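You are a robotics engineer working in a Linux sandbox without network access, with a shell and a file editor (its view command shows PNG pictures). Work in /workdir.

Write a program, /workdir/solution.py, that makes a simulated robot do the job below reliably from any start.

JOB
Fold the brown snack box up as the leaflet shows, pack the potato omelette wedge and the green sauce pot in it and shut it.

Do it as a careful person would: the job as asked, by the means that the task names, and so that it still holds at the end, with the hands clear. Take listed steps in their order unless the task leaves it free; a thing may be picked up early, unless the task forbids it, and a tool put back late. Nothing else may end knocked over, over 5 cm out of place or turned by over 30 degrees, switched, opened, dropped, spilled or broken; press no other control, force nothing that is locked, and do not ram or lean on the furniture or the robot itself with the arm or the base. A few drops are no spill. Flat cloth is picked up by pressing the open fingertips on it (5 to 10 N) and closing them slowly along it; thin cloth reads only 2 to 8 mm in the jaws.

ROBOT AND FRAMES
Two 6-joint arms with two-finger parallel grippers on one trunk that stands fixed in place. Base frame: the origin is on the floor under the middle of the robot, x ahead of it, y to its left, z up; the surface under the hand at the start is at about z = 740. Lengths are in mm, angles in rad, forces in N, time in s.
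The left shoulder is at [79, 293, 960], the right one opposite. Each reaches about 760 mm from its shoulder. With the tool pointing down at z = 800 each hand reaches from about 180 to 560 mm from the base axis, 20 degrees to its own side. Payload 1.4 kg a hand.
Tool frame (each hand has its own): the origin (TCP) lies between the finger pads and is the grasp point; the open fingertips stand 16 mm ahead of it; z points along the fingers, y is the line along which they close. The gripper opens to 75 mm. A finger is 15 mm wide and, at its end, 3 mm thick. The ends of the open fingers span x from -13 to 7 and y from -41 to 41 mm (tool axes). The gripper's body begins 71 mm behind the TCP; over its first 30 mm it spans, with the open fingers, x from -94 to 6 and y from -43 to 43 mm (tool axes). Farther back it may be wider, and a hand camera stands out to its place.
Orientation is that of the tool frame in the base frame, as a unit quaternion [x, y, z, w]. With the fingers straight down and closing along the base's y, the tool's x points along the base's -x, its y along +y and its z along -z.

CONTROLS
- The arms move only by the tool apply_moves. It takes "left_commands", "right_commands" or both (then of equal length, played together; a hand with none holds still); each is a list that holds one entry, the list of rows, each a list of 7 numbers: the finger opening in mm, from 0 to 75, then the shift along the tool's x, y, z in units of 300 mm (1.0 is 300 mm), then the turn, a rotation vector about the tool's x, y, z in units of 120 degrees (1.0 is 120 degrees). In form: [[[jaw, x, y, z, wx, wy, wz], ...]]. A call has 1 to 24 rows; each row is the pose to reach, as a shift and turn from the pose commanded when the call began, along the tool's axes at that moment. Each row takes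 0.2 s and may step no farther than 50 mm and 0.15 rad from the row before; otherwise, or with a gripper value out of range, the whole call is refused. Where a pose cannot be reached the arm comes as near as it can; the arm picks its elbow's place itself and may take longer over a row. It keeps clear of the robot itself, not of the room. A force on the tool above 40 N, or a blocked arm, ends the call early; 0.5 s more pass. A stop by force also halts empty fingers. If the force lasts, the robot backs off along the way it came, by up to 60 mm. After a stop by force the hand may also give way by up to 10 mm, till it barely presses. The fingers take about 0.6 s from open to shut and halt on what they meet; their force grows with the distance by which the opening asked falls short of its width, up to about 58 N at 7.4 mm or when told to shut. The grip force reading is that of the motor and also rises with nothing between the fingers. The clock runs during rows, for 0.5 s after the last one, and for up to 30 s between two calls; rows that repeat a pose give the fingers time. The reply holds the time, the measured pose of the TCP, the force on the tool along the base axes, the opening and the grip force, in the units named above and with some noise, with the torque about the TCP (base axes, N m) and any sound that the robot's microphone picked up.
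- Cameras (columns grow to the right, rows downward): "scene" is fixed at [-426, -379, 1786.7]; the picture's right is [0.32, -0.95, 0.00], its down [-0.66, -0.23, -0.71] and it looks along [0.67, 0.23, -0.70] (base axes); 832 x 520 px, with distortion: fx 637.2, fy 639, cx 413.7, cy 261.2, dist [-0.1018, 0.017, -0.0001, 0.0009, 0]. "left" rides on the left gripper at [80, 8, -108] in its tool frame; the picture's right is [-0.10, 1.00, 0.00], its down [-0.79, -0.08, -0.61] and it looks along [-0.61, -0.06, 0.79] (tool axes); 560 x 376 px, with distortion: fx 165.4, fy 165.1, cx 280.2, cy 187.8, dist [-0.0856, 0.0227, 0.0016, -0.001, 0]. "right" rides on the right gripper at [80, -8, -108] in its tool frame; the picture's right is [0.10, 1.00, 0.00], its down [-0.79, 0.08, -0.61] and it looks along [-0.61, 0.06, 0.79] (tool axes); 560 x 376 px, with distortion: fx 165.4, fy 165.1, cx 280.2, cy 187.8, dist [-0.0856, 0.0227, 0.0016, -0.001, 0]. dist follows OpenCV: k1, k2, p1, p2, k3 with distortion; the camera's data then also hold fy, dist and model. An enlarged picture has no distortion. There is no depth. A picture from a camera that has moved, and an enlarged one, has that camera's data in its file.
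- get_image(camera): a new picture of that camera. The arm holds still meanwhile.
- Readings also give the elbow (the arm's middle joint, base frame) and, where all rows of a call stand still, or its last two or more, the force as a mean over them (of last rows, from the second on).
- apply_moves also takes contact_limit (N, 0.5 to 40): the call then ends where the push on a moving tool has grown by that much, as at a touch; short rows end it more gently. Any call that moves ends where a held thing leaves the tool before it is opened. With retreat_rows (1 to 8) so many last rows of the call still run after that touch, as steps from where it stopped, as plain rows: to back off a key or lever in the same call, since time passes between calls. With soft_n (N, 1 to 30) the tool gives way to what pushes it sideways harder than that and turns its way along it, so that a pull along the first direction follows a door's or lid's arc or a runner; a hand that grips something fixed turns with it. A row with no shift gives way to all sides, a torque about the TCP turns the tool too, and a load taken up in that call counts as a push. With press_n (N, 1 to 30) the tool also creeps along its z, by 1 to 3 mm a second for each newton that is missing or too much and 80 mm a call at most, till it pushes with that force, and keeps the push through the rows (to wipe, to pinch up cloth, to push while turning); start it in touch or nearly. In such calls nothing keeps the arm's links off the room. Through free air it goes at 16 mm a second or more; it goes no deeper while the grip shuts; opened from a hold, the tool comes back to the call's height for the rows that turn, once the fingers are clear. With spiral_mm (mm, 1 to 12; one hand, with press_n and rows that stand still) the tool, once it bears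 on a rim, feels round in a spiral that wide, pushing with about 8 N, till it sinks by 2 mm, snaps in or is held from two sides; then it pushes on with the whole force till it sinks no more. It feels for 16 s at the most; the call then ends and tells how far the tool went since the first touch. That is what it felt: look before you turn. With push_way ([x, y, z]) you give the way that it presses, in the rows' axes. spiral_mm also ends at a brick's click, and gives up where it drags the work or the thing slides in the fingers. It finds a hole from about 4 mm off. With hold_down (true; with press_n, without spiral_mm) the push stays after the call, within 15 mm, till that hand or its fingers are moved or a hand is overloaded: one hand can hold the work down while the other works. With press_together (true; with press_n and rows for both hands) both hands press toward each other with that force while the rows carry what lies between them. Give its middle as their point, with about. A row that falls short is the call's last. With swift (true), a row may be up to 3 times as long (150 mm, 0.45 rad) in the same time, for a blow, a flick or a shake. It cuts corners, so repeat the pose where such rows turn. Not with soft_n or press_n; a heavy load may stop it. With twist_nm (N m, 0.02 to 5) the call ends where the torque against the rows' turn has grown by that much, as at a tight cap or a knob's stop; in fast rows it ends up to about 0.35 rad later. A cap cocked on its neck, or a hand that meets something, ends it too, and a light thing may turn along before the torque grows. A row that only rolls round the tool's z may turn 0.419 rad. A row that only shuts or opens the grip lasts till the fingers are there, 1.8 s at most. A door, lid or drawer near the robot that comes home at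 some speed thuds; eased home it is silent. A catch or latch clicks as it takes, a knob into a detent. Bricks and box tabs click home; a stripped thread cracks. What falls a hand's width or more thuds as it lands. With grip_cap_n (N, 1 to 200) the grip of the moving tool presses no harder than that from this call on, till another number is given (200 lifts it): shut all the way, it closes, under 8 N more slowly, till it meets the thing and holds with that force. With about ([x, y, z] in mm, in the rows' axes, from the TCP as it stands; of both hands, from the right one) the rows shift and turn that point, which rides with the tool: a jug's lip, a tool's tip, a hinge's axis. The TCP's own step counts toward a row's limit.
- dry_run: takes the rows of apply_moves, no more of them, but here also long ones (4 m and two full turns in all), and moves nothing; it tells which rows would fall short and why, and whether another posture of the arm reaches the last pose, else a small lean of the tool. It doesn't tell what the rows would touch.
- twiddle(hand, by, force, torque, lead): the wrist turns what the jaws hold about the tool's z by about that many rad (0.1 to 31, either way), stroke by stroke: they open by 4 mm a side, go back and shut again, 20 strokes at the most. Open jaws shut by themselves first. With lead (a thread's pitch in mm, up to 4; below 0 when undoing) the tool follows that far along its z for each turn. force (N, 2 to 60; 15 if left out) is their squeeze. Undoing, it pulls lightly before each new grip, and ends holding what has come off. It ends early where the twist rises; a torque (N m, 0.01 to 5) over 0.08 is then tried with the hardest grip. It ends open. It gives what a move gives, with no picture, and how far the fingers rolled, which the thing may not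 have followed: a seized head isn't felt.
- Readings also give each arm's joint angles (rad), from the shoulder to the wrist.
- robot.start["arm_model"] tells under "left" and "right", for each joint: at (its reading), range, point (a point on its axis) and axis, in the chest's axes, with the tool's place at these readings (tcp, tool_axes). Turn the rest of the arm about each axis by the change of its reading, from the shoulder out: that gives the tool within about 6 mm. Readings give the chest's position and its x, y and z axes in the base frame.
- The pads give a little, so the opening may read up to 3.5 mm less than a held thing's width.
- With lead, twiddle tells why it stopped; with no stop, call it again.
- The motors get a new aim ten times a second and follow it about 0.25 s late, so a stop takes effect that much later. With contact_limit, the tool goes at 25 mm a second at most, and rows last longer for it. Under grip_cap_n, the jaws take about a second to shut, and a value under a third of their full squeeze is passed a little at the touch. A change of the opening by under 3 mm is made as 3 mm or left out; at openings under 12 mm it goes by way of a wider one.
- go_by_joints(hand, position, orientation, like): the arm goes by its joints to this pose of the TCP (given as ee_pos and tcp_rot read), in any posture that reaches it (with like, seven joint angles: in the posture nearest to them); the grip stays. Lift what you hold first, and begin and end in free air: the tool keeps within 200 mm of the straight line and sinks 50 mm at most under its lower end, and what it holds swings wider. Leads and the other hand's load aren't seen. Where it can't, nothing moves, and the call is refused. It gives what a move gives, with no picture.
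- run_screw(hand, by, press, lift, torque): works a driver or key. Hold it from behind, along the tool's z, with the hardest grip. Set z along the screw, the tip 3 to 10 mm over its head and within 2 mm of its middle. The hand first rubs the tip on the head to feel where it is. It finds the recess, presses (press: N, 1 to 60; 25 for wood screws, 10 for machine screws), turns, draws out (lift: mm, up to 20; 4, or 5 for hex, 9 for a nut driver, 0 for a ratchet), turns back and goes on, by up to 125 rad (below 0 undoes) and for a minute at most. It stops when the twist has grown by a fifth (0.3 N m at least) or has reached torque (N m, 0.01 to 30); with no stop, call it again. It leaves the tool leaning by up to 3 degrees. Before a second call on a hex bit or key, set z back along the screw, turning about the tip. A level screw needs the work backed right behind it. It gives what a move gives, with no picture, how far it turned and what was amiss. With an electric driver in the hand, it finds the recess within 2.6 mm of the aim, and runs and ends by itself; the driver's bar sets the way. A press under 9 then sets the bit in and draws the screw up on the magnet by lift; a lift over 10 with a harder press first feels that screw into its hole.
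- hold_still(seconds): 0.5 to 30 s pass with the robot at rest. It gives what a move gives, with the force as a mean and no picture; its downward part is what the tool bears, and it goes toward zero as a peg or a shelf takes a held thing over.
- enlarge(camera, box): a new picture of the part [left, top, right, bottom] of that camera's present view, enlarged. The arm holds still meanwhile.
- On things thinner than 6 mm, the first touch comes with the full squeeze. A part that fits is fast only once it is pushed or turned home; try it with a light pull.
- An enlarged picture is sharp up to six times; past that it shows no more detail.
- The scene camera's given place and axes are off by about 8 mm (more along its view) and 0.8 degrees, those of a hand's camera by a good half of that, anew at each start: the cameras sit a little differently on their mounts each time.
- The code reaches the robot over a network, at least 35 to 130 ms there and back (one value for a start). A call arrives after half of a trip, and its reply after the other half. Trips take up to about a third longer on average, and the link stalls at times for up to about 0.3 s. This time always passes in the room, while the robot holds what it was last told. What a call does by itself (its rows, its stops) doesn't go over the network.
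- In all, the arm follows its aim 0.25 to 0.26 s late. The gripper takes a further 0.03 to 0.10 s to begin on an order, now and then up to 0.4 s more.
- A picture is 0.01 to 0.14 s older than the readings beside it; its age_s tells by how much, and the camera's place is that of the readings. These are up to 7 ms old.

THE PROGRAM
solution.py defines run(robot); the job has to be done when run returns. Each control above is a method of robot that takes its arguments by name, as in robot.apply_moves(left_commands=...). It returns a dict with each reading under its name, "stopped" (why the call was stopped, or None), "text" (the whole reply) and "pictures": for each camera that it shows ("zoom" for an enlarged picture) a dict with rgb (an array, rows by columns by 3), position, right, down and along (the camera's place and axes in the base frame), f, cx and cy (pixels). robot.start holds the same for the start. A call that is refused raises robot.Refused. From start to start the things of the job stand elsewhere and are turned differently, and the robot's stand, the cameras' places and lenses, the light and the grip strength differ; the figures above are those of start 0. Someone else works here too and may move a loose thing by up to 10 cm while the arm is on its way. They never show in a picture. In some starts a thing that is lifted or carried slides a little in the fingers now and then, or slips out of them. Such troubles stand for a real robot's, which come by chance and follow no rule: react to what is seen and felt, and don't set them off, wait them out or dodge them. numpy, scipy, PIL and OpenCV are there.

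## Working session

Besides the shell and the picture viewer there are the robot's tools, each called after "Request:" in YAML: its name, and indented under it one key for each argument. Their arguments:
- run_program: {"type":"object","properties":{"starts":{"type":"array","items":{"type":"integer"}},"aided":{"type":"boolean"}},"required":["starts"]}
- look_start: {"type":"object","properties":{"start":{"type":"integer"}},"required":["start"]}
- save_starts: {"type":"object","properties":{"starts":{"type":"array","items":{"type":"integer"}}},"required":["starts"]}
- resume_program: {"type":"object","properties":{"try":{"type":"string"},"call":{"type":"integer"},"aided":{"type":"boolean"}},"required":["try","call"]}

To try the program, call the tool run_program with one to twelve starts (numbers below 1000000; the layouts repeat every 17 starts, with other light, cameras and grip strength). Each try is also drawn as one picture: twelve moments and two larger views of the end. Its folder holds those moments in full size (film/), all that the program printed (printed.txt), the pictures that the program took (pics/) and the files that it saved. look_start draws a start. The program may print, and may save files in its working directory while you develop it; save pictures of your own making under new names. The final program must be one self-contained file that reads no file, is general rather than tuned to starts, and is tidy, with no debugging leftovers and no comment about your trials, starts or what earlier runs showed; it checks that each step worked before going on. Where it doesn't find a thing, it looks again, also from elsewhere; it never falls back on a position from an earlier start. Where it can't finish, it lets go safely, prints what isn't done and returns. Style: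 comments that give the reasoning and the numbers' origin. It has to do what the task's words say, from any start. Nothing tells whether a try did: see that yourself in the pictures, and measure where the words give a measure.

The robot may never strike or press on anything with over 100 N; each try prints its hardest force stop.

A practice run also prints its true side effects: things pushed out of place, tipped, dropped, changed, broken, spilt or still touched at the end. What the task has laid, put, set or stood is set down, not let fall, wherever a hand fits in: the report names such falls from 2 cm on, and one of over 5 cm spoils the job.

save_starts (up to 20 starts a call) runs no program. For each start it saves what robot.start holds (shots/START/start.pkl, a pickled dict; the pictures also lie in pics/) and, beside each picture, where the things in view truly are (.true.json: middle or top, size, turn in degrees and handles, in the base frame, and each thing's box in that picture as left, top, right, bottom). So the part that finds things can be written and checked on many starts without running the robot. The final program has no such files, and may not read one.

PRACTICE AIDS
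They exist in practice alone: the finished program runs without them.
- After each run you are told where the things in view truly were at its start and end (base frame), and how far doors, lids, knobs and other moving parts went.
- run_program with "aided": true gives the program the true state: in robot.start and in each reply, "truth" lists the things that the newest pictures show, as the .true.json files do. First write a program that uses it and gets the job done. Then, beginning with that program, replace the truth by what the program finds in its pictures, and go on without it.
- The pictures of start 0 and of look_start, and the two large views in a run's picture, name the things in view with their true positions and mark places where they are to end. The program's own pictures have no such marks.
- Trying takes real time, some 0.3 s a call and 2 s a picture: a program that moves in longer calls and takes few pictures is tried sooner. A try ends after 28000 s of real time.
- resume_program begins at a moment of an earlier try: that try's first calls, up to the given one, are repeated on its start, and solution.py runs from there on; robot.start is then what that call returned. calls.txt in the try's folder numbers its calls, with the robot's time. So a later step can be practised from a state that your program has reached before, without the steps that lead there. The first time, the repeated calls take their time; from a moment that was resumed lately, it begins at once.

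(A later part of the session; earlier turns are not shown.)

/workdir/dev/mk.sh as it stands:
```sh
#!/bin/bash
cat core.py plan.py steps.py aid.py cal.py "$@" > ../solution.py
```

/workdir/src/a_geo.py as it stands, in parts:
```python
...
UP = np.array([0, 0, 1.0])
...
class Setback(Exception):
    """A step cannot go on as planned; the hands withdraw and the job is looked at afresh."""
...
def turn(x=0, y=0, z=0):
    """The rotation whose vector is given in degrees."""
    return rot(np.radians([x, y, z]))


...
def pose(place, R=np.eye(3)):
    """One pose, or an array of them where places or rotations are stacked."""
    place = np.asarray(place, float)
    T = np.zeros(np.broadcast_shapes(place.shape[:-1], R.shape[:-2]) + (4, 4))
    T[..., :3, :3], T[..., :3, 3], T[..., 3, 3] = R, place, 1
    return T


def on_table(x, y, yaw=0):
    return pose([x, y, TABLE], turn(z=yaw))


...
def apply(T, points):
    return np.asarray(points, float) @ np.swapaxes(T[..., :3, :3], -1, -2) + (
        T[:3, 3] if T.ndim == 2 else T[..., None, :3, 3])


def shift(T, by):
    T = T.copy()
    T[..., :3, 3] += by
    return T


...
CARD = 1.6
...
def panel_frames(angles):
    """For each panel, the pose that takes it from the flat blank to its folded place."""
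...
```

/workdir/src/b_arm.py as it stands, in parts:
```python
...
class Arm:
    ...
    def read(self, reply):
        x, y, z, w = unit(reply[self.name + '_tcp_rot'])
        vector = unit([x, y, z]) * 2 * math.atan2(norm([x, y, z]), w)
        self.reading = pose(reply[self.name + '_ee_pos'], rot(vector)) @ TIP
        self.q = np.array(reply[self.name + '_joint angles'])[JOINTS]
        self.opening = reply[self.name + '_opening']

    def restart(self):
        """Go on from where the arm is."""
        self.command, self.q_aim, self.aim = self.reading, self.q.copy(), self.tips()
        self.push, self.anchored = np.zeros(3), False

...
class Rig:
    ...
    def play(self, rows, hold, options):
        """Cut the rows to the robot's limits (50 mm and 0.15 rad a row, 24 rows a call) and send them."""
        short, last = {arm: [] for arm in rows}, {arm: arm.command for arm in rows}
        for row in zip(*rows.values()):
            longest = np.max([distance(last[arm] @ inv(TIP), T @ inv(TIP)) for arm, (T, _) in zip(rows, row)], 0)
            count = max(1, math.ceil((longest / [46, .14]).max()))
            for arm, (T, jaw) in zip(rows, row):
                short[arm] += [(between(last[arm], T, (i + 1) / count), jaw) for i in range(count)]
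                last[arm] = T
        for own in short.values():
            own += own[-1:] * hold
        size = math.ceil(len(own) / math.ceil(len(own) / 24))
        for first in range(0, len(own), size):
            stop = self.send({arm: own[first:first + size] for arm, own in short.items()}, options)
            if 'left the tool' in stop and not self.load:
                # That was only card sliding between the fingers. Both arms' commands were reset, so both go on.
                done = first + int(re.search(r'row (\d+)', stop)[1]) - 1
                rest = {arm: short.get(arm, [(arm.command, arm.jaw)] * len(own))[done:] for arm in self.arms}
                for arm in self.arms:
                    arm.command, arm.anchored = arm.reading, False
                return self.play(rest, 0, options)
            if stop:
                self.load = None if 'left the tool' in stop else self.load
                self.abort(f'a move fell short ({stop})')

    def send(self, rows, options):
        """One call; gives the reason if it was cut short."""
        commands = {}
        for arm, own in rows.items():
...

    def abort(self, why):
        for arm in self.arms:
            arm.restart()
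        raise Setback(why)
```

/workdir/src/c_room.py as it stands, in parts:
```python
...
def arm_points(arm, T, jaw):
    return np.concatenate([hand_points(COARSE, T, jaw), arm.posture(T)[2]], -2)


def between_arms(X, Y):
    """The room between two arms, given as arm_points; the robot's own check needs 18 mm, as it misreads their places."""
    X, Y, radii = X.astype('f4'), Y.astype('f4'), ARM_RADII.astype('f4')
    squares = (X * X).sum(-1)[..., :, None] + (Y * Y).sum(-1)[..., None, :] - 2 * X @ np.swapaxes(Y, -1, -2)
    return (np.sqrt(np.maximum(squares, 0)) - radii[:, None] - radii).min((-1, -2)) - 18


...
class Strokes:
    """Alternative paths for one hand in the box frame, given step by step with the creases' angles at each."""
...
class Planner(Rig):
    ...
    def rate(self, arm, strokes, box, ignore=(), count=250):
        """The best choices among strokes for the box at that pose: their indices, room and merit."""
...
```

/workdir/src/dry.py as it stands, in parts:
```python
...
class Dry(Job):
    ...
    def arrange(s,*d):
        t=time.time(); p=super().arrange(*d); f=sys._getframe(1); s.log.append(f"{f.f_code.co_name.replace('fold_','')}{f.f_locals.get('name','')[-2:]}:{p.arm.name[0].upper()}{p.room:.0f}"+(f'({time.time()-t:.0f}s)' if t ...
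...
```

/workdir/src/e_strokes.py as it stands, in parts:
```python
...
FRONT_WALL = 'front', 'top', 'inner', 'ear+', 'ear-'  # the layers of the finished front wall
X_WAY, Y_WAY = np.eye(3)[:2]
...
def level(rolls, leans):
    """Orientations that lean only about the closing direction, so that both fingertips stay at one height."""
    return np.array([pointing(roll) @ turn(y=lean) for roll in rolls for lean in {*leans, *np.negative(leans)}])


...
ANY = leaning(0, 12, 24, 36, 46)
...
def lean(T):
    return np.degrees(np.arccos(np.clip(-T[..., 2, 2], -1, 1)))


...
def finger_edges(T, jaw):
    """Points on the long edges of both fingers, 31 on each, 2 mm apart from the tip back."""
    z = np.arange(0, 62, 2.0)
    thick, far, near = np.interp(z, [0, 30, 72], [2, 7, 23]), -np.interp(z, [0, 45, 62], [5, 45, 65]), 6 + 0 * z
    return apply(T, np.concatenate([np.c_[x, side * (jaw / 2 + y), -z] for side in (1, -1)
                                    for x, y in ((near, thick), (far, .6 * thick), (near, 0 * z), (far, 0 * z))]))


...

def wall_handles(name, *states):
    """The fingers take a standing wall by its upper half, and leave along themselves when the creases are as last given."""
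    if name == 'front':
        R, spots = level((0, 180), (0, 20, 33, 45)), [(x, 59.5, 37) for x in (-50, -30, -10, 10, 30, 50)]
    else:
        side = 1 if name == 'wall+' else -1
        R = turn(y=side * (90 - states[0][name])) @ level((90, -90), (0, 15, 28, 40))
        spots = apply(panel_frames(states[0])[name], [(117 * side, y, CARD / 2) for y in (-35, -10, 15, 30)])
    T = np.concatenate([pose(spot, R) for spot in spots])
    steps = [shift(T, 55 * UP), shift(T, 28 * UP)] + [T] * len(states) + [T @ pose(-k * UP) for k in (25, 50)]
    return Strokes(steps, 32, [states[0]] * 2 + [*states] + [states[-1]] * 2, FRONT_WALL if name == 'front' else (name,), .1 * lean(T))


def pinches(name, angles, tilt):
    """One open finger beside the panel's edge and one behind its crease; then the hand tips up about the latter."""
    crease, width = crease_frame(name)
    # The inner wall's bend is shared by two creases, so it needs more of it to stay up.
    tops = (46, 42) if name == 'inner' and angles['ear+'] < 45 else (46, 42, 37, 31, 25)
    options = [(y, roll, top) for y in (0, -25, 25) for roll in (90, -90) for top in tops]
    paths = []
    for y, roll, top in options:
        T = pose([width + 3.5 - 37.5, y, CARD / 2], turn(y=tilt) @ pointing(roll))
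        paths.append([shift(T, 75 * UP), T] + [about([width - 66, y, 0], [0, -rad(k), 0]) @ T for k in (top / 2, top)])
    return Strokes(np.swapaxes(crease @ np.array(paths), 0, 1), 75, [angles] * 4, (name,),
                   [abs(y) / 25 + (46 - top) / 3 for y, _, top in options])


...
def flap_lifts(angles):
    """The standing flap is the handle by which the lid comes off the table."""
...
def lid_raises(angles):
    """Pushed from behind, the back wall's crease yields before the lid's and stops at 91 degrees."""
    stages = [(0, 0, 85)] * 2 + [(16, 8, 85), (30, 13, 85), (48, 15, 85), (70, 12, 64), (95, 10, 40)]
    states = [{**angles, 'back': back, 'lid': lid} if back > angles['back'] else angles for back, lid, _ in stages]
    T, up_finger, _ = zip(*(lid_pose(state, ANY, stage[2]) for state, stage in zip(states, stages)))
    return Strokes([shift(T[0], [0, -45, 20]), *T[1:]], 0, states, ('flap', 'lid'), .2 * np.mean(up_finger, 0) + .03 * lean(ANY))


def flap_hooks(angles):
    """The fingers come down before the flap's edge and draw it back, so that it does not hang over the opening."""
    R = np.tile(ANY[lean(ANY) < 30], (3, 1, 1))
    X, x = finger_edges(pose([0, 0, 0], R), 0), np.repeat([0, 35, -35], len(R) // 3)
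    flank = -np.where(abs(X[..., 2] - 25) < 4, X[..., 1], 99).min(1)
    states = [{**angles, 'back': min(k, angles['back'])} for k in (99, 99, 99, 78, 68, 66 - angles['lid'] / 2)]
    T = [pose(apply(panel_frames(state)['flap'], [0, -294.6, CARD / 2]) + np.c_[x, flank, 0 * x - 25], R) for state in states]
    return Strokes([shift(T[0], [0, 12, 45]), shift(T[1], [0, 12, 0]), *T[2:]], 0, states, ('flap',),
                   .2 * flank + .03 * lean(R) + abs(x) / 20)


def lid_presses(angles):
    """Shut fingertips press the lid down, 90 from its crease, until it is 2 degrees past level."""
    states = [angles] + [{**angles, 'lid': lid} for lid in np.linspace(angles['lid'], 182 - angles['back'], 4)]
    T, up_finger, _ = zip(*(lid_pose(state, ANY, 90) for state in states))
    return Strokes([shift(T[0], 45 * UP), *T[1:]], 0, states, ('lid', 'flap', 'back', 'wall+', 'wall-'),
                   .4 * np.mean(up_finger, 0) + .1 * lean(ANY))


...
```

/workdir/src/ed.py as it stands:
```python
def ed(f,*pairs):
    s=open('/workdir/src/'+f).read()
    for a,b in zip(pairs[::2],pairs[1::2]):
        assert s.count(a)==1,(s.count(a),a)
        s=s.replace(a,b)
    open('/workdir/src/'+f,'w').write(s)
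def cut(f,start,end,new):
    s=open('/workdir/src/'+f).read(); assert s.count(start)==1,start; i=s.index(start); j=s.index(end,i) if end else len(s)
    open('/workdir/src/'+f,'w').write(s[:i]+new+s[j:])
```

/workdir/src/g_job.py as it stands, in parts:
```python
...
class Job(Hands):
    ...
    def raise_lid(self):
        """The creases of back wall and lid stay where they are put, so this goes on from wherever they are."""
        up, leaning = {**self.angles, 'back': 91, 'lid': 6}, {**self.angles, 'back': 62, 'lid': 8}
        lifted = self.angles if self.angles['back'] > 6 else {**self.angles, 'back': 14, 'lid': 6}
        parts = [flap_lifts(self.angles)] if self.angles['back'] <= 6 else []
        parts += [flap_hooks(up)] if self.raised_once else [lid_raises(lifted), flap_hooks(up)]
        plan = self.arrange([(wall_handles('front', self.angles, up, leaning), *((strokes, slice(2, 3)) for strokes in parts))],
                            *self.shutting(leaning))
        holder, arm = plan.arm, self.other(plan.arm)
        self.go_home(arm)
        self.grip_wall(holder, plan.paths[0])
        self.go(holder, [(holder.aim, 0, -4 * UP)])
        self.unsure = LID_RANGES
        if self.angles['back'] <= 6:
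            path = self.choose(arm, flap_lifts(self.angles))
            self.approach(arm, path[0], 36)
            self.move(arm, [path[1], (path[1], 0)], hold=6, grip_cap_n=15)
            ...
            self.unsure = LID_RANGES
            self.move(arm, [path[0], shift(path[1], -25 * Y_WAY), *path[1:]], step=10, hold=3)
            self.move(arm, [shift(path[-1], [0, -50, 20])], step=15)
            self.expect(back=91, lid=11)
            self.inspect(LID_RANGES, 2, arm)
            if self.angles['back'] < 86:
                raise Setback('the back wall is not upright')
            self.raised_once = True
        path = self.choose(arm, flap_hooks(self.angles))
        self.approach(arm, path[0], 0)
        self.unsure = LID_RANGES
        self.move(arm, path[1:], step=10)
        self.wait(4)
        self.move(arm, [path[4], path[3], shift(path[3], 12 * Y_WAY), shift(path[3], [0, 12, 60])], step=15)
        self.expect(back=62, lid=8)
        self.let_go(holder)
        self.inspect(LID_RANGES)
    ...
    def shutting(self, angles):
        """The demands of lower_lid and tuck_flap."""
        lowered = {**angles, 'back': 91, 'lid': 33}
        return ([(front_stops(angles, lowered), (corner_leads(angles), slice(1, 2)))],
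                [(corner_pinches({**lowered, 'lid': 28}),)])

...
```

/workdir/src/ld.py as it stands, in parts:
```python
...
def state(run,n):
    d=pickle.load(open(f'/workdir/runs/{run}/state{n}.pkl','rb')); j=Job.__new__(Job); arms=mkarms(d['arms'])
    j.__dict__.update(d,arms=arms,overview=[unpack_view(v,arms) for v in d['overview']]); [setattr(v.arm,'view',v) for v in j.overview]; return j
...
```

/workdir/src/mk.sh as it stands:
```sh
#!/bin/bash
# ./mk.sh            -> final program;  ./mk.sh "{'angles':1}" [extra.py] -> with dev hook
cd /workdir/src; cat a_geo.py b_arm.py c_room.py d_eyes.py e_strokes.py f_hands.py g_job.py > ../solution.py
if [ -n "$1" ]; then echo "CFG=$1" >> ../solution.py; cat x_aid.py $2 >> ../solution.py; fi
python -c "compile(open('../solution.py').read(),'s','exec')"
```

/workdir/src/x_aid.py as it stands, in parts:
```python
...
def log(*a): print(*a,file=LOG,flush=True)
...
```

```bash
cd /workdir/src; cat > /tmp/r.py <<'E'
exec(open('/workdir/src/ld.py').read())
n=[int(l.split()[1]) for l in open('/workdir/runs/049_start32/log.txt') if l.startswith('==') and 'raise_lid' in l][0]
j=state('049_start32',n); j.angles.update(front=90,flap=100)
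up, leaning_ = {**j.angles, 'back': 91, 'lid': 6}, {**j.angles, 'back': 62, 'lid': 8}
lifted={**j.angles, 'back': 14, 'lid': 6}
W=wall_handles('front', j.angles, up, leaning_)
SS=(('lift',flap_lifts(j.angles)),('raise',lid_raises(lifted)),('hook',flap_hooks(up)))
L,Rr=j.arms
for b in ((444,-93,-32),(394,-63,-20),(444,-150,-20),(420,-120,-10),(470,-120,-45)):
  box=on_table(*b); print(b)
  idx,room,score=j.rate(L,W,box,j.things)
  for k,r in list(zip(idx,room))[:12]:
    if r<-8: continue
    T=W.T[k]; X=arm_points(L,box@T[2],32); out=[]
    for nm,S in SS:
        own,oroom,osc=j.rate(Rr,S,box,j.things,120)
        g=between_arms(X[None,None],arm_points(Rr,box@S.T[own,1:],S.jaw[1:])).min(1); m=np.minimum(g,oroom); out.append(f'{nm} {m.max():.0f}')
    print('   x',T[2,0,3],'z',T[2,:3,2],'cam',T[2,0,0].round(1),'own %.0f box %.0f'%(r,W.room[k]),*out)
E
python /tmp/r.py
```

```text
(444, -93, -32)
   x -50.0 z [ 0.3 -0.  -0.9] cam -0.9 own 8 box 8 lift 49 raise 32 hook -25
   x -30.0 z [ 0.3 -0.  -0.9] cam -0.9 own 8 box 8 lift 49 raise 32 hook -35
   x -10.0 z [ 0.3 -0.  -0.9] cam -0.9 own 8 box 8 lift 49 raise 32 hook -45
   x -30.0 z [ 0.5 -0.  -0.8] cam -0.8 own 7 box 7 lift 49 raise 32 hook -24
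   x 10.0 z [ 0.5 -0.  -0.8] cam -0.8 own 7 box 7 lift 49 raise 32 hook -33
   x 30.0 z [ 0.5 -0.  -0.8] cam -0.8 own 7 box 7 lift 49 raise 32 hook -43
   x -10.0 z [ 0.5 -0.  -0.8] cam -0.8 own 7 box 7 lift 49 raise 32 hook -21
   x 50.0 z [ 0.5 -0.  -0.8] cam -0.8 own 7 box 7 lift 49 raise 32 hook -45
   x 10.0 z [ 0.3 -0.  -0.9] cam -0.9 own 6 box 8 lift 49 raise 32 hook -44
   x -30.0 z [ 0.7 -0.  -0.7] cam -0.7 own 7 box 7 lift 49 raise 32 hook 13
   x 10.0 z [ 0.7 -0.  -0.7] cam -0.7 own 7 box 7 lift 49 raise 32 hook -22
   x -10.0 z [ 0.7 -0.  -0.7] cam -0.7 own 7 box 7 lift 49 raise 32 hook -7
(394, -63, -20)
   x -50.0 z [ 0.  0. -1.] cam -1.0 own 21 box 21 lift 49 raise 32 hook -53
   x -30.0 z [ 0.  0. -1.] cam -1.0 own 21 box 21 lift 48 raise 32 hook -51
   x 50.0 z [ 0.3 -0.  -0.9] cam -0.9 own 13 box 13 lift 45 raise 32 hook -46
   x -10.0 z [ 0.  0. -1.] cam -1.0 own 7 box 21 lift 47 raise 33 hook -46
   x 30.0 z [ 0.3 -0.  -0.9] cam -0.9 own 8 box 8 lift 47 raise 32 hook -49
   x -30.0 z [ 0.3 -0.  -0.9] cam -0.9 own 8 box 8 lift 49 raise 32 hook -35
   x 10.0 z [ 0.3 -0.  -0.9] cam -0.9 own 8 box 8 lift 49 raise 32 hook -54
   x -10.0 z [ 0.3 -0.  -0.9] cam -0.9 own 8 box 8 lift 49 raise 32 hook -52
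   x -50.0 z [ 0.3 -0.  -0.9] cam -0.9 own 8 box 8 lift 49 raise 32 hook -29
   x -10.0 z [ 0.5 -0.  -0.8] cam -0.8 own 7 box 7 lift 49 raise 32 hook -27
   x -30.0 z [ 0.5 -0.  -0.8] cam -0.8 own 7 box 7 lift 49 raise 28 hook -22
   x 10.0 z [ 0.5 -0.  -0.8] cam -0.8 own 7 box 7 lift 49 raise 32 hook -33
(444, -150, -20)
   x -50.0 z [ 0.3 -0.  -0.9] cam -0.9 own 8 box 8 lift 30 raise 18 hook -33
   x -30.0 z [ 0.3 -0.  -0.9] cam -0.9 own 8 box 8 lift 30 raise 18 hook -42
   x -30.0 z [ 0.5 -0.  -0.8] cam -0.8 own 7 box 7 lift 30 raise 18 hook -26
   x -10.0 z [ 0.5 -0.  -0.8] cam -0.8 own 7 box 7 lift 30 raise 18 hook -33
   x 10.0 z [ 0.5 -0.  -0.8] cam -0.8 own 7 box 7 lift 30 raise 18 hook -35
   x 30.0 z [ 0.5 -0.  -0.8] cam -0.8 own 7 box 7 lift 30 raise 20 hook -52
   x -10.0 z [ 0.7 -0.  -0.7] cam -0.7 own 7 box 7 lift 30 raise 18 hook -4
   x -30.0 z [ 0.7 -0.  -0.7] cam -0.7 own 7 box 7 lift 30 raise 24 hook 13
   x 10.0 z [ 0.7 -0.  -0.7] cam -0.7 own 7 box 7 lift 30 raise 18 hook -20
   x 30.0 z [ 0.7 -0.  -0.7] cam -0.7 own 7 box 7 lift 30 raise 18 hook -32
   x -50.0 z [ 0.5 -0.  -0.8] cam -0.8 own 4 box 4 lift 30 raise 18 hook -6
   x 50.0 z [ 0.7 -0.  -0.7] cam -0.7 own 1 box 1 lift 30 raise 18 hook -42
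(420, -120, -10)
   x -50.0 z [ 0.3 -0.  -0.9] cam -0.9 own 8 box 8 lift 28 raise 14 hook -35
   x -30.0 z [ 0.3 -0.  -0.9] cam -0.9 own 8 box 8 lift 28 raise 14 hook -37
   x -10.0 z [ 0.3 -0.  -0.9] cam -0.9 own 8 box 8 lift 28 raise 14 hook -56
   x 10.0 z [ 0.3 -0.  -0.9] cam -0.9 own 8 box 8 lift 28 raise 14 hook -58
   x 30.0 z [ 0.5 -0.  -0.8] cam -0.8 own 7 box 7 lift 28 raise 14 hook -50
   x 10.0 z [ 0.5 -0.  -0.8] cam -0.8 own 7 box 7 lift 28 raise 14 hook -35
   x -10.0 z [ 0.5 -0.  -0.8] cam -0.8 own 7 box 7 lift 28 raise 14 hook -36
   x -30.0 z [ 0.5 -0.  -0.8] cam -0.8 own 7 box 7 lift 28 raise 14 hook -19
   x 50.0 z [ 0.5 -0.  -0.8] cam -0.8 own 7 box 7 lift 28 raise 14 hook -52
   x -30.0 z [ 0.7 -0.  -0.7] cam -0.7 own 7 box 7 lift 28 raise 19 hook 14
   x 10.0 z [ 0.7 -0.  -0.7] cam -0.7 own 7 box 7 lift 28 raise 14 hook -21
   x -10.0 z [ 0.7 -0.  -0.7] cam -0.7 own 7 box 7 lift 28 raise 14 hook -4
(470, -120, -45)
   x -50.0 z [ 0.3 -0.  -0.9] cam -0.9 own 8 box 8 lift 46 raise 27 hook -2
   x -30.0 z [ 0.5 -0.  -0.8] cam -0.8 own 7 box 7 lift 46 raise 27 hook 4
   x 10.0 z [ 0.5 -0.  -0.8] cam -0.8 own 7 box 7 lift 46 raise 27 hook -33
   x -10.0 z [ 0.5 -0.  -0.8] cam -0.8 own 7 box 7 lift 46 raise 27 hook -16
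   x 30.0 z [ 0.7 -0.  -0.7] cam -0.7 own 7 box 7 lift 46 raise 27 hook -30
   x 10.0 z [ 0.7 -0.  -0.7] cam -0.7 own 7 box 7 lift 46 raise 27 hook -12
   x -30.0 z [ 0.7 -0.  -0.7] cam -0.7 own 7 box 7 lift 46 raise 27 hook 19
   x -10.0 z [ 0.7 -0.  -0.7] cam -0.7 own 7 box 7 lift 46 raise 27 hook 8
   x -50.0 z [ 0.5 -0.  -0.8] cam -0.8 own 4 box 4 lift 46 raise 27 hook 9
   x 50.0 z [ 0.7 -0.  -0.7] cam -0.7 own 1 box 1 lift 46 raise 27 hook -33
   x -50.0 z [ 0.7 -0.  -0.7] cam -0.7 own -3 box -3 lift 46 raise 27 hook 30
   x 30.0 z [ 0.5 -0.  -0.8] cam -0.8 own -4 box 7 lift 46 raise 27 hook -33
```

```bash
cd /workdir/src; python - <<'E'
from ed import *
cut('e_strokes.py','def flap_hooks(angles):','def lid_presses(','''def flap_hooks(angles, x):
    """The fingers come down before the flap's edge and draw it back, so that it does not hang over the opening."""
    R = ANY[lean(ANY) < 30]
    X = finger_edges(pose([0, 0, 0], R), 0)
    flank = -np.where(abs(X[..., 2] - 25) < 4, X[..., 1], 99).min(1)
    states = [{**angles, 'back': min(k, angles['back'])} for k in (99, 99, 99, 78, 68, 66 - angles['lid'] / 2)]
    T = [pose(apply(panel_frames(state)['flap'], [x, -294.6, CARD / 2]) - 25 * UP + np.outer(flank, Y_WAY), R) for state in states]
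    return Strokes([shift(T[0], [0, 12, 45]), shift(T[1], [0, 12, 0]), *T[2:]], 0, states, ('flap',), .2 * flank + .03 * lean(R))


''')
cut('e_strokes.py','def wall_handles(','def pinches(','''def wall_handles(name, *states, side=0):
    """The fingers take a standing wall by its upper half, and leave along themselves when the creases are as last given.

    With a side, the hand keeps to that end of the front wall and leans out over it.
    """
    if name == 'front':
        R, spots = level((0, 180), (0, 20, 33, 45)), [(x, 59.5, 37) for x in (-50, -35, -20, 0, 20, 35, 50) if x * side >= 0]
        R = R[R[:, 0, 2] * side < -.5] if side else R
    else:
        sign = 1 if name == 'wall+' else -1
        R = turn(y=sign * (90 - states[0][name])) @ level((90, -90), (0, 15, 28, 40))
        spots = apply(panel_frames(states[0])[name], [(117 * sign, y, CARD / 2) for y in (-35, -10, 15, 30)])
    T = np.concatenate([pose(spot, R) for spot in spots])
    steps = [shift(T, 55 * UP), shift(T, 28 * UP)] + [T] * len(states) + [T @ pose(-k * UP) for k in (25, 50)]
    return Strokes(steps, 32, [states[0]] * 2 + [*states] + [states[-1]] * 2, FRONT_WALL if name == 'front' else (name,), .1 * lean(T))


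''')
ed('g_job.py',"""        parts += [flap_hooks(up)] if self.raised_once else [lid_raises(lifted), flap_hooks(up)]
        plan = self.arrange([(wall_handles('front', self.angles, up, leaning), *((strokes, slice(2, 3)) for strokes in parts))],
                            *self.shutting(leaning))
""","""        parts += [] if self.raised_once else [lid_raises(lifted)]
        plan = self.arrange([(wall_handles('front', self.angles, up, leaning, side=side),
                              *((strokes, slice(2, 3)) for strokes in [*parts, flap_hooks(up, -30 * side)])) for side in (1, -1)],
                            *self.shutting(leaning))
""","""flap_hooks(self.angles))""","""flap_hooks(self.angles, 30 * np.sign(plan.paths[0][0, 0, 2])))""")
E
export OMP_NUM_THREADS=1; (python dry.py 0 2 3 & python dry.py 9 15 12; wait) 2>&1 | cut -c1-420 | sed 's/.*foldap/ foldap/'
```

```text
9 OK [ 355. -132.  -10.] calls 257 pics 74 sim 751 cpu 24 
 foldap:R19 t D[419,-33,-20] raise_lid:L10 pot:L15 wedge:R44 Pw[448,160] wedge:L28 lower_lid:L21 tuck_flap:L48 press_lid:R22
pack wedge: the wedge had to be drawn nearer first
0 OK [400. -16. -41.] calls 250 pics 75 sim 726 cpu 26 
 foldap:R20 t D[419,-33,-20] raise_lid:L10 pot:L28 rakew wedge:L28 lower_lid:L21 tuck_flap:L48 press_lid:R22
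15 OK [386. -56. -26.] calls 231 pics 68 sim 689 cpu 22 
 foldap:R19 t D[419,-33,-20] raise_lid:L10 pot:R36 wedge:L44 lower_lid:L21 tuck_flap:L48 press_lid:R22
2 OK [ 467. -155.    8.] calls 301 pics 84 sim 877 cpu 30 
 foldap:R20 raise_lid:L10 pot:L28 wedge:L44 lower_lid:L16 tuck_flap:L32 press_lid:R22
12 OK [ 258. -148.  -79.] calls 251 pics 73 sim 741 cpu 23 
 foldap:R20 t D[419,-33,-20] raise_lid:L10 pot:L15 wedge:L36 lower_lid:L21 tuck_flap:L48 press_lid:R22
3 OK [342. -60. -61.] calls 266 pics 76 sim 785 cpu 24 
 foldap:R20 t D[419,-33,-20] raise_lid:L10 pot:L15 wedge:L36 lower_lid:L21 tuck_flap:L48 press_lid:R22
```

```bash
cd /workdir/src; python - <<'E'
from ed import *
ed('b_arm.py',"""                self.load = None if 'left the tool' in stop else self.load
                self.abort(f'a move fell short ({stop})')
""","""                self.load = None if 'left the tool' in stop else self.load
                # A stop sets both arms' commands to where they are; a pose out of reach only that of the arm concerned.
                for arm in rows if stop.startswith(('out of reach', 'refused')) else self.arms:
                    arm.restart()
                raise Setback(f'a move fell short ({stop})')
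""","""

    def abort(self, why):
        for arm in self.arms:
            arm.restart()
        raise Setback(why)
""","\n")
E
grep -n abort *.py; ./mk.sh "{}"; free -m
```

```text
               total        used        free      shared  buff/cache   available
Mem:            3984         348        3539          13         322        3635
Swap:              0           0           0
```

Request:
run_program:
  starts: [17,21,23,25,27,33]
  aided: true

```text
start 17: the program ran to its end; ended at 1173 s after 573 calls; force stops 0; side effects: none; picture: runs/056_start17/film.png
truly, at the start (base frame, mm): brown snack box middle [408.0, -17.0, 741.0], turned 139.0 degrees; potato omelette wedge middle [696.0, 27.0, 752.0], turned -152.0 degrees; brown snack box inside top [407.0, -18.0, 742.0], turned 139.0 degrees; green sauce pot middle [537.0, 131.0, 754.0], turned 98.0 degrees; brown snack box lid middle [288.0, -156.0, 741.0], turned to 0.0 degrees (shut 90.0, open 0.0); brown snack box back wall middle [347.0, -88.0, 741.0], turned to -0.0 degrees (shut 90.0, open 0.0); brown snack box lid flap middle [233.0, -220.0, 741.0], turned to 0.0 degrees (shut 90.0, open 0.0); brown snack box left side wall middle [493.0, -90.0, 741.0], turned to -0.0 degrees (shut 90.0, open 0.0); brown snack box right side wall middle [323.0, 56.0, 741.0], turned to -0.0 degrees (shut 90.0, open 0.0); brown snack box left ear middle [550.0, -22.0, 741.0], turned to -0.0 degrees (shut 90.0, open 0.0); brown snack box front wall middle [468.0, 54.0, 741.0], turned to -0.0 degrees (shut 90.0, open 0.0); leaflet middle [520.0, -425.0, 873.0], turned -129.0 degrees; brown snack box wall top middle [490.0, 79.0, 741.0], turned to -0.0 degrees (shut 90.0, open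 0.0); brown snack box right ear middle [381.0, 123.0, 741.0], turned to -0.0 degrees (shut 90.0, open 0.0); brown snack box inner wall middle [512.0, 104.0, 741.0], turned to -0.0 degrees (shut 90.0, open 0.0)
truly, at the end (base frame, mm): brown snack box middle [425.0, -60.0, 741.0], turned 161.0 degrees; potato omelette wedge middle [652.0, 12.0, 778.0], turned 69.0 degrees; brown snack box inside top [425.0, -61.0, 742.0], turned 161.0 degrees; green sauce pot middle [394.0, -48.0, 754.0], turned -28.0 degrees; brown snack box lid flap middle [393.0, -153.0, 910.0], turned to 104.6 degrees (shut 90.0, open 0.0); brown snack box lid middle [390.0, -161.0, 852.0], turned to 8.2 degrees (shut 90.0, open 0.0); leaflet middle [520.0, -425.0, 873.0], turned -129.0 degrees; brown snack box back wall middle [401.0, -131.0, 769.0], turned to 63.9 degrees (shut 90.0, open 0.0); brown snack box right side wall middle [349.0, -34.0, 772.0], turned to 90.4 degrees (shut 90.0, open 0.0); brown snack box left side wall middle [502.0, -86.0, 772.0], turned to 89.8 degrees (shut 90.0, open 0.0); brown snack box wall top middle [445.0, -3.0, 803.0], turned to 88.3 degrees (shut 90.0, open 0.0); brown snack box inner wall middle [444.0, -6.0, 773.0], turned to 91.0 degrees (shut 90.0, open 0.0); brown snack box front wall middle [446.0, -1.0, 772.0], turned to 89.6 degrees (shut 90.0, open 0.0)
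truly, parts that move: brown snack box lid turns from 90 (shut) to 0 (open) degrees: 0 at the start, 0 to 13.8 on the way, 8.2 at the end; brown snack box back wall turns from 90 (shut) to 0 (open) degrees: -0 at the start, -0.5 to 89.5 on the way, 63.9 at the end; brown snack box lid flap turns from 90 (shut) to 0 (open) degrees: 0 at the start, 0 to 172 on the way, 104.6 at the end; brown snack box left side wall turns from 90 (shut) to 0 (open) degrees: -0 at the start, -0 to 155.8 on the way, 89.8 at the end; brown snack box right side wall turns from 90 (shut) to 0 (open) degrees: -0 at the start, -0 to 153.6 on the way, 90.4 at the end; brown snack box left ear turns from 90 (shut) to 0 (open) degrees: -0 at the start, -38.3 to 157.6 on the way, 89.7 at the end; brown snack box front wall turns from 90 (shut) to 0 (open) degrees: -0 at the start, -0.1 to 90.5 on the way, 89.6 at the end; brown snack box wall top turns from 90 (shut) to 0 (open) degrees: -0 at the start, -0.4 to 91.1 on the way, 88.3 at the end
pack pot: the pot is not where it was
pack wedge: the wedge had to be drawn nearer first
pack wedge: the wedge had to be drawn nearer first
pack wedge: the wedge had to be drawn nearer first
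pack wedge: the wedge is not where it was
pack wedge: the wedge is not where it was
pack wedge: the wedge is not where it was
pack wedge: the wedge is not where it was
Not done: the wedge is not packed, the lid is not shut
t1173 n573 prepare,Linner,Lwall+,Fwall+,Lwall-,Lwall-,Fwall-,ear+,ear-,F_front,Lflap,Lflap,Fflap,raise_lid,packpot,!,packpot,packwedge,!,packwedge,!,packwedge,!,packwedge,!,packwedge,!,packwedge,!,packwedge,!,packwedge,packwedge,packwedge

start 21: the program ran to its end; ended at 1115 s after 480 calls; force stops 0; side effects: none; picture: runs/056_start21/film.png
truly, at the start (base frame, mm): brown snack box middle [399.0, -251.0, 741.0], turned 132.0 degrees; potato omelette wedge middle [595.0, -5.0, 752.0], turned -109.0 degrees; brown snack box inside top [398.0, -251.0, 742.0], turned 132.0 degrees; green sauce pot middle [416.0, 73.0, 752.0], turned 107.0 degrees; brown snack box back wall middle [330.0, -313.0, 741.0], turned to -0.0 degrees (shut 90.0, open 0.0); brown snack box right side wall middle [325.0, -167.0, 741.0], turned to -0.0 degrees (shut 90.0, open 0.0); brown snack box lid middle [263.0, -372.0, 741.0], turned to -0.0 degrees (shut 90.0, open 0.0); brown snack box left side wall middle [474.0, -334.0, 741.0], turned to -0.0 degrees (shut 90.0, open 0.0); brown snack box front wall middle [469.0, -188.0, 741.0], turned to -0.0 degrees (shut 90.0, open 0.0); brown snack box right ear middle [391.0, -108.0, 741.0], turned to -0.0 degrees (shut 90.0, open 0.0); brown snack box lid flap middle [200.0, -429.0, 741.0], turned to 0.0 degrees (shut 90.0, open 0.0); brown snack box wall top middle [494.0, -166.0, 741.0], turned to -0.0 degrees (shut 90.0, open 0.0); brown snack box left ear middle [540.0, -275.0, 741.0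], turned to -0.0 degrees (shut 90.0, open 0.0); brown snack box inner wall middle [518.0, -144.0, 741.0], turned to -0.0 degrees (shut 90.0, open 0.0); leaflet middle [626.0, -415.0, 873.0], turned -136.0 degrees
truly, at the end (base frame, mm): brown snack box middle [432.0, -84.0, 741.0], turned 156.0 degrees; brown snack box back wall middle [407.0, -140.0, 772.0], turned to 90.8 degrees (shut 90.0, open 0.0); brown snack box lid middle [431.0, -86.0, 801.0], turned to 90.7 degrees (shut 90.0, open 0.0); brown snack box right side wall middle [358.0, -50.0, 772.0], turned to 89.9 degrees (shut 90.0, open 0.0); brown snack box left side wall middle [506.0, -117.0, 772.0], turned to 89.4 degrees (shut 90.0, open 0.0); brown snack box wall top middle [457.0, -29.0, 803.0], turned to 83.9 degrees (shut 90.0, open 0.0); leaflet middle [626.0, -415.0, 873.0], turned -136.0 degrees; brown snack box inner wall middle [455.0, -32.0, 773.0], turned to 95.4 degrees (shut 90.0, open 0.0); brown snack box front wall middle [458.0, -27.0, 772.0], turned to 89.6 degrees (shut 90.0, open 0.0)
truly, parts that move: brown snack box back wall turns from 90 (shut) to 0 (open) degrees: -0 at the start, -0.4 to 91.4 on the way, 90.8 at the end; brown snack box right side wall turns from 90 (shut) to 0 (open) degrees: -0 at the start, -0 to 153.8 on the way, 89.9 at the end; brown snack box lid turns from 90 (shut) to 0 (open) degrees: -0 at the start, -0.1 to 90.7 on the way, 90.7 at the end; brown snack box left side wall turns from 90 (shut) to 0 (open) degrees: -0 at the start, -0 to 159.9 on the way, 89.4 at the end; brown snack box front wall turns from 90 (shut) to 0 (open) degrees: -0 at the start, -0.1 to 90.5 on the way, 89.6 at the end; brown snack box right ear turns from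 90 (shut) to 0 (open) degrees: -0 at the start, -29.3 to 162.6 on the way, 89.6 at the end; brown snack box lid flap turns from 90 (shut) to 0 (open) degrees: 0 at the start, 0 to 172 on the way, 102.7 at the end; brown snack box wall top turns from 90 (shut) to 0 (open) degrees: -0 at the start, -0.1 to 91 on the way, 83.9 at the end
raise_lid: the right hand has no clear way
Done.
t1115 n480 prepare,Linner,Lwall+,Fwall+,Lwall-,Lwall-,Fwall-,ear+,ear-,F_front,Lflap,Lflap,Fflap,raise_lid,!,raise_lid,packpot,packwedge,lower_lid,tuck_flap,press_lid,None,None

start 23: the program ran to its end; ended at 675 s after 313 calls; force stops 0; side effects: none; picture: runs/056_start23/film.png
truly, at the start (base frame, mm): brown snack box middle [437.0, -133.0, 741.0], turned 168.0 degrees; potato omelette wedge middle [724.0, 82.0, 752.0], turned -63.0 degrees; brown snack box inside top [437.0, -134.0, 742.0], turned 168.0 degrees; green sauce pot middle [688.0, -61.0, 752.0], turned -23.0 degrees; brown snack box back wall middle [418.0, -224.0, 741.0], turned to -0.0 degrees (shut 90.0, open 0.0); brown snack box right side wall middle [327.0, -110.0, 741.0], turned to -0.0 degrees (shut 90.0, open 0.0); brown snack box lid middle [400.0, -311.0, 741.0], turned to -0.0 degrees (shut 90.0, open 0.0); brown snack box lid flap middle [383.0, -395.0, 741.0], turned to 0.0 degrees (shut 90.0, open 0.0); brown snack box right ear middle [346.0, -23.0, 741.0], turned to -0.0 degrees (shut 90.0, open 0.0); brown snack box front wall middle [456.0, -41.0, 741.0], turned to -0.0 degrees (shut 90.0, open 0.0); brown snack box left side wall middle [547.0, -155.0, 741.0], turned to -0.0 degrees (shut 90.0, open 0.0); brown snack box wall top middle [463.0, -9.0, 741.0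], turned to -0.0 degrees (shut 90.0, open 0.0); brown snack box left ear middle [565.0, -68.0, 741.0], turned to -0.0 degrees (shut 90.0, open 0.0); brown snack box inner wall middle [470.0, 24.0, 741.0], turned to -0.0 degrees (shut 90.0, open 0.0); leaflet middle [693.0, -408.0, 873.0], turned -129.0 degrees
truly, at the end (base frame, mm): brown snack box middle [415.0, -33.0, 741.0], turned -115.0 degrees; potato omelette wedge middle [724.0, 82.0, 752.0], turned -63.0 degrees; brown snack box inside top [416.0, -34.0, 742.0], turned -115.0 degrees; green sauce pot middle [691.0, -58.0, 752.0], turned -24.0 degrees; brown snack box right side wall middle [367.0, -135.0, 741.0], turned to 0.0 degrees (shut 90.0, open 0.0); brown snack box right ear middle [287.0, -97.0, 741.0], turned to -0.0 degrees (shut 90.0, open 0.0); brown snack box left ear middle [382.0, 106.0, 742.0], turned to 0.1 degrees (shut 90.0, open 0.0); brown snack box inner wall middle [271.0, 34.0, 741.0], turned to -0.1 degrees (shut 90.0, open 0.0); brown snack box left side wall middle [463.0, 68.0, 742.0], turned to 2.6 degrees (shut 90.0, open 0.0); brown snack box wall top middle [300.0, 20.0, 741.0], turned to -0.1 degrees (shut 90.0, open 0.0); brown snack box front wall middle [331.0, 6.0, 741.0], turned to 0.0 degrees (shut 90.0, open 0.0); brown snack box back wall middle [499.0, -73.0, 741.0], turned to 0.0 degrees (shut 90.0, open 0.0)
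truly, parts that move: brown snack box back wall turns from 90 (shut) to 0 (open) degrees: -0 at the start, -0 to -0 on the way, 0 at the end; brown snack box right side wall turns from 90 (shut) to 0 (open) degrees: -0 at the start, -0 to 0.1 on the way, 0 at the end; brown snack box lid turns from 90 (shut) to 0 (open) degrees: -0 at the start, -0 to 0.1 on the way, -0 at the end; brown snack box lid flap turns from 90 (shut) to 0 (open) degrees: 0 at the start, 0 to 0 on the way, 0 at the end; brown snack box right ear turns from 90 (shut) to 0 (open) degrees: -0 at the start, -0 to -0 on the way, -0 at the end; brown snack box front wall turns from 90 (shut) to 0 (open) degrees: -0 at the start, -0 to 0.1 on the way, 0 at the end; brown snack box left side wall turns from 90 (shut) to 0 (open) degrees: -0 at the start, -0.1 to 3.9 on the way, 2.6 at the end; brown snack box wall top turns from 90 (shut) to 0 (open) degrees: -0 at the start, -0.1 to -0 on the way, -0.1 at the end
lift inner: there is no room for the hands
lift inner: a move fell short (out of reach)
recover: a move fell short (out of reach)
recover: a move fell short (out of reach)
recover: a move fell short (out of reach)
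lift inner: a move fell short (out of reach)
lift wall+: the box is not where it was
Not done: the box is not folded up, the pot is not packed, the wedge is not packed, the lid is not shut
t675 n313 prepare,Linner,!,Linner,!,!,!,!,Linner,!,Lwall+,!,Lwall+,Lwall+,Lwall+,Lwall+,Lwall+,Lwall+,Lwall+

start 25: the program ran to its end; ended at 993 s after 469 calls; force stops 0; side effects: none; picture: runs/056_start25/film.png
truly, at the start (base frame, mm): brown snack box middle [432.0, -111.0, 741.0], turned 177.0 degrees; potato omelette wedge middle [556.0, 153.0, 752.0], turned -171.0 degrees; brown snack box inside top [432.0, -112.0, 742.0], turned 177.0 degrees; green sauce pot middle [393.0, 127.0, 752.0], turned 123.0 degrees; brown snack box back wall middle [427.0, -204.0, 741.0], turned to -0.0 degrees (shut 90.0, open 0.0); brown snack box right side wall middle [320.0, -105.0, 741.0], turned to -0.0 degrees (shut 90.0, open 0.0); brown snack box lid middle [422.0, -293.0, 741.0], turned to -0.0 degrees (shut 90.0, open 0.0); raw quail middle [420.0, 678.0, 771.0], turned -87.0 degrees; brown snack box left side wall middle [544.0, -116.0, 741.0], turned to -0.0 degrees (shut 90.0, open 0.0); brown snack box front wall middle [437.0, -18.0, 741.0], turned to -0.0 degrees (shut 90.0, open 0.0); brown snack box right ear middle [325.0, -16.0, 741.0], turned to -0.0 degrees (shut 90.0, open 0.0); brown snack box lid flap middle [418.0, -378.0, 741.0], turned to 0.0 degrees (shut 90.0, open 0.0); brown snack box wall top middle [438.0, 16.0, 741.0], turned to -0.0 degrees (shut 90.0, open 0.0); brown snack box left ear middle [548.0, -27.0, 741.0], turned to -0.0 degrees (shut 90.0, open 0.0); wooden spit handle middle [530.0, 670.0, 753.0], turned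 -90.0 degrees; brown snack box inner wall middle [440.0, 49.0, 741.0], turned to -0.0 degrees (shut 90.0, open 0.0)
truly, at the end (base frame, mm): brown snack box middle [411.0, -133.0, 741.0], turned -175.0 degrees; potato omelette wedge middle [578.0, 243.0, 752.0], turned 180.0 degrees; brown snack box inside top [411.0, -134.0, 742.0], turned -175.0 degrees; green sauce pot middle [449.0, 280.0, 752.0], turned 78.0 degrees; brown snack box right side wall middle [330.0, -140.0, 772.0], turned to 90.5 degrees (shut 90.0, open 0.0); brown snack box lid middle [428.0, -314.0, 741.0], turned to 0.3 degrees (shut 90.0, open 0.0); brown snack box back wall middle [419.0, -225.0, 741.0], turned to 0.0 degrees (shut 90.0, open 0.0); brown snack box lid flap middle [435.0, -398.0, 749.0], turned to 15.7 degrees (shut 90.0, open 0.0); brown snack box wall top middle [405.0, -73.0, 803.0], turned to 95.0 degrees (shut 90.0, open 0.0); brown snack box inner wall middle [405.0, -76.0, 772.0], turned to 84.3 degrees (shut 90.0, open 0.0); brown snack box front wall middle [405.0, -71.0, 772.0], turned to 89.6 degrees (shut 90.0, open 0.0); brown snack box left side wall middle [491.0, -125.0, 772.0], turned to 89.9 degrees (shut 90.0, open 0.0)
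truly, parts that move: brown snack box back wall turns from 90 (shut) to 0 (open) degrees: -0 at the start, -0.5 to 0.4 on the way, 0 at the end; brown snack box right side wall turns from 90 (shut) to 0 (open) degrees: -0 at the start, -0 to 153.6 on the way, 90.5 at the end; brown snack box lid turns from 90 (shut) to 0 (open) degrees: -0 at the start, -0 to 0.3 on the way, 0.3 at the end; brown snack box left side wall turns from 90 (shut) to 0 (open) degrees: -0 at the start, -0 to 157.2 on the way, 89.9 at the end; brown snack box front wall turns from 90 (shut) to 0 (open) degrees: -0 at the start, -0.1 to 90.5 on the way, 89.6 at the end; brown snack box right ear turns from 90 (shut) to 0 (open) degrees: -0 at the start, -28.3 to 162.5 on the way, 89.6 at the end; brown snack box lid flap turns from 90 (shut) to 0 (open) degrees: 0 at the start, 0 to 37.2 on the way, 15.7 at the end; brown snack box wall top turns from 90 (shut) to 0 (open) degrees: -0 at the start, -0.3 to 96.7 on the way, 95 at the end
fold flap: the left fingertips did not come down on the card
fold flap: the left fingertips did not come down on the card
fold flap: the left fingertips did not come down on the card
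fold flap: the left fingertips did not come down on the card
fold flap: the left fingertips did not come down on the card
fold flap: the left fingertips did not come down on the card
fold flap: the left fingertips did not come down on the card
Not done: the box is not folded up, the pot is not packed, the wedge is not packed, the lid is not shut
t992 n469 prepare,Linner,Lwall+,Lwall+,Fwall+,Lwall-,Fwall-,ear+,ear-,F_front,Lflap,Fflap,!,Fflap,!,Fflap,!,Fflap,!,Fflap,!,Fflap,!,Fflap,!,Fflap,Fflap,Fflap

start 27: the program ran to its end; ended at 996 s after 413 calls; force stops 0; side effects: none; picture: runs/056_start27/film.png
truly, at the start (base frame, mm): brown snack box middle [429.0, -144.0, 741.0], turned 150.0 degrees; potato omelette wedge middle [667.0, 98.0, 752.0], turned 39.0 degrees; brown snack box inside top [428.0, -145.0, 742.0], turned 150.0 degrees; green sauce pot middle [485.0, 135.0, 752.0], turned -53.0 degrees; brown snack box right side wall middle [331.0, -88.0, 741.0], turned to -0.0 degrees (shut 90.0, open 0.0); brown snack box right ear middle [375.0, -11.0, 741.0], turned to -0.0 degrees (shut 90.0, open 0.0); brown snack box back wall middle [383.0, -225.0, 741.0], turned to -0.0 degrees (shut 90.0, open 0.0); brown snack box front wall middle [475.0, -62.0, 741.0], turned to -0.0 degrees (shut 90.0, open 0.0); brown snack box lid middle [339.0, -303.0, 741.0], turned to -0.0 degrees (shut 90.0, open 0.0); brown snack box wall top middle [491.0, -33.0, 741.0], turned to -0.0 degrees (shut 90.0, open 0.0); brown snack box inner wall middle [507.0, -5.0, 741.0], turned to -0.0 degrees (shut 90.0, open 0.0); brown snack box left side wall middle [526.0, -199.0, 741.0], turned to -0.0 degrees (shut 90.0, open 0.0); brown snack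 box left ear middle [570.0, -121.0, 741.0], turned to -0.0 degrees (shut 90.0, open 0.0); brown snack box lid flap middle [297.0, -377.0, 741.0], turned to 0.0 degrees (shut 90.0, open 0.0)
truly, at the end (base frame, mm): brown snack box middle [442.0, -170.0, 741.0], turned 152.0 degrees; green sauce pot middle [393.0, -158.0, 754.0], turned -22.0 degrees; brown snack box back wall middle [414.0, -224.0, 772.0], turned to 91.1 degrees (shut 90.0, open 0.0); brown snack box lid middle [441.0, -172.0, 803.0], turned to 88.6 degrees (shut 90.0, open 0.0); brown snack box right side wall middle [371.0, -132.0, 772.0], turned to 89.6 degrees (shut 90.0, open 0.0); brown snack box wall top middle [471.0, -117.0, 803.0], turned to 90.6 degrees (shut 90.0, open 0.0); brown snack box left side wall middle [514.0, -208.0, 772.0], turned to 89.8 degrees (shut 90.0, open 0.0); brown snack box lid flap middle [466.0, -125.0, 777.0], turned to 102.8 degrees (shut 90.0, open 0.0); brown snack box front wall middle [472.0, -115.0, 772.0], turned to 89.5 degrees (shut 90.0, open 0.0)
truly, parts that move: brown snack box right side wall turns from 90 (shut) to 0 (open) degrees: -0 at the start, -0 to 156 on the way, 89.6 at the end; brown snack box right ear turns from 90 (shut) to 0 (open) degrees: -0 at the start, -38.8 to 163.2 on the way, 89.6 at the end; brown snack box back wall turns from 90 (shut) to 0 (open) degrees: -0 at the start, -0.9 to 91.4 on the way, 91.1 at the end; brown snack box front wall turns from 90 (shut) to 0 (open) degrees: -0 at the start, -0.1 to 90.5 on the way, 89.5 at the end; brown snack box lid turns from 90 (shut) to 0 (open) degrees: -0 at the start, -0 to 88.6 on the way, 88.6 at the end; brown snack box wall top turns from 90 (shut) to 0 (open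) degrees: -0 at the start, -0.2 to 95.4 on the way, 90.6 at the end; brown snack box inner wall turns from 90 (shut) to 0 (open) degrees: -0 at the start, -0.1 to 140.5 on the way, 88.7 at the end; brown snack box left side wall turns from 90 (shut) to 0 (open) degrees: -0 at the start, -0 to 159.7 on the way, 89.8 at the end
pack wedge: a move fell short (stopped in row 6 (left hand): the held thing left the tool)
Done.
t996 n413 prepare,Linner,Lwall+,Lwall+,Fwall+,Lwall-,Fwall-,ear+,ear-,F_front,Lflap,Fflap,raise_lid,packpot,packwedge,!,packwedge,lower_lid,tuck_flap,press_lid,None,None

start 33: the program ran to its end; ended at 1244 s after 567 calls; force stops 1, the hardest at 40 N; side effects: snack box on the floor; picture: runs/056_start33/film.png
truly, at the start (base frame, mm): brown snack box middle [454.0, -51.0, 741.0], turned 165.0 degrees; potato omelette wedge middle [543.0, 170.0, 752.0], turned -49.0 degrees; brown snack box inside top [454.0, -53.0, 742.0], turned 165.0 degrees; green sauce pot middle [644.0, 100.0, 752.0], turned -161.0 degrees; brown snack box right side wall middle [346.0, -22.0, 741.0], turned to -0.0 degrees (shut 90.0, open 0.0); brown snack box back wall middle [429.0, -141.0, 741.0], turned to -0.0 degrees (shut 90.0, open 0.0); brown snack box lid middle [406.0, -228.0, 741.0], turned to -0.0 degrees (shut 90.0, open 0.0); brown snack box right ear middle [370.0, 64.0, 741.0], turned to -0.0 degrees (shut 90.0, open 0.0); brown snack box front wall middle [479.0, 38.0, 741.0], turned to -0.0 degrees (shut 90.0, open 0.0); brown snack box lid flap middle [383.0, -310.0, 741.0], turned to 0.0 degrees (shut 90.0, open 0.0); brown snack box wall top middle [488.0, 71.0, 741.0], turned to -0.0 degrees (shut 90.0, open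 0.0); brown snack box left side wall middle [562.0, -81.0, 741.0], turned to -0.0 degrees (shut 90.0, open 0.0); brown snack box inner wall middle [496.0, 102.0, 741.0], turned to -0.0 degrees (shut 90.0, open 0.0); brown snack box left ear middle [585.0, 5.0, 741.0], turned to -0.0 degrees (shut 90.0, open 0.0); leaflet middle [599.0, -357.0, 873.0], turned -139.0 degrees
truly, at the end (base frame, mm): potato omelette wedge middle [569.0, 188.0, 752.0], turned -76.0 degrees; green sauce pot middle [644.0, 100.0, 752.0], turned -161.0 degrees; leaflet middle [599.0, -357.0, 873.0], turned -139.0 degrees
truly, parts that move: brown snack box right side wall turns from 90 (shut) to 0 (open) degrees: -0 at the start, -0 to 155.7 on the way, 50.2 at the end; brown snack box back wall turns from 90 (shut) to 0 (open) degrees: -0 at the start, -9.3 to 0.4 on the way, -2.6 at the end; brown snack box lid turns from 90 (shut) to 0 (open) degrees: -0 at the start, -2.1 to 6 on the way, -2.1 at the end; brown snack box right ear turns from 90 (shut) to 0 (open) degrees: -0 at the start, -37.7 to 161.6 on the way, 121.1 at the end; brown snack box front wall turns from 90 (shut) to 0 (open) degrees: -0 at the start, -0.1 to 90.5 on the way, 20.9 at the end; brown snack box lid flap turns from 90 (shut) to 0 (open) degrees: 0 at the start, -0.7 to 0 on the way, -0.7 at the end; brown snack box wall top turns from 90 (shut) to 0 (open) degrees: -0 at the start, -0.5 to 55.4 on the way, 30.6 at the end; brown snack box left side wall turns from 90 (shut) to 0 (open) degrees: -0 at the start, -0.1 to 154 on the way, 88.2 at the end
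lift inner: a move fell short (stopped in row 4 (left hand): the held thing left the tool)
lift inner: a move fell short (stopped in row 3 (left hand): the held thing left the tool)
fold_front: a move fell short (stopped in row 3 (right hand): the force on the tool passed its limit at 40 N (the readings are from after the stop))
fold_front: the front wall is not between the fingers
recover: the left hand has no clear way
recover: the left hand has no clear way
fold_front: the front wall is not between the fingers
fold_front: the front wall is not between the fingers
fold_front: no hand can move the box
fold_front: no hand can move the box
fold_front: no hand can move the box
Not done: the box is not folded up, the pot is not packed, the wedge is not packed, the lid is not shut
t1244 n567 prepare,Linner,!,Linner,!,Linner,Linner,Lwall+,Lwall+,Lwall+,Fwall+,Lwall-,Fwall-,ear+,ear-,F_front,!,F_front,!,!,!,F_front,!,F_front,!,F_front,!,F_front,!,F_front,!,F_front
```

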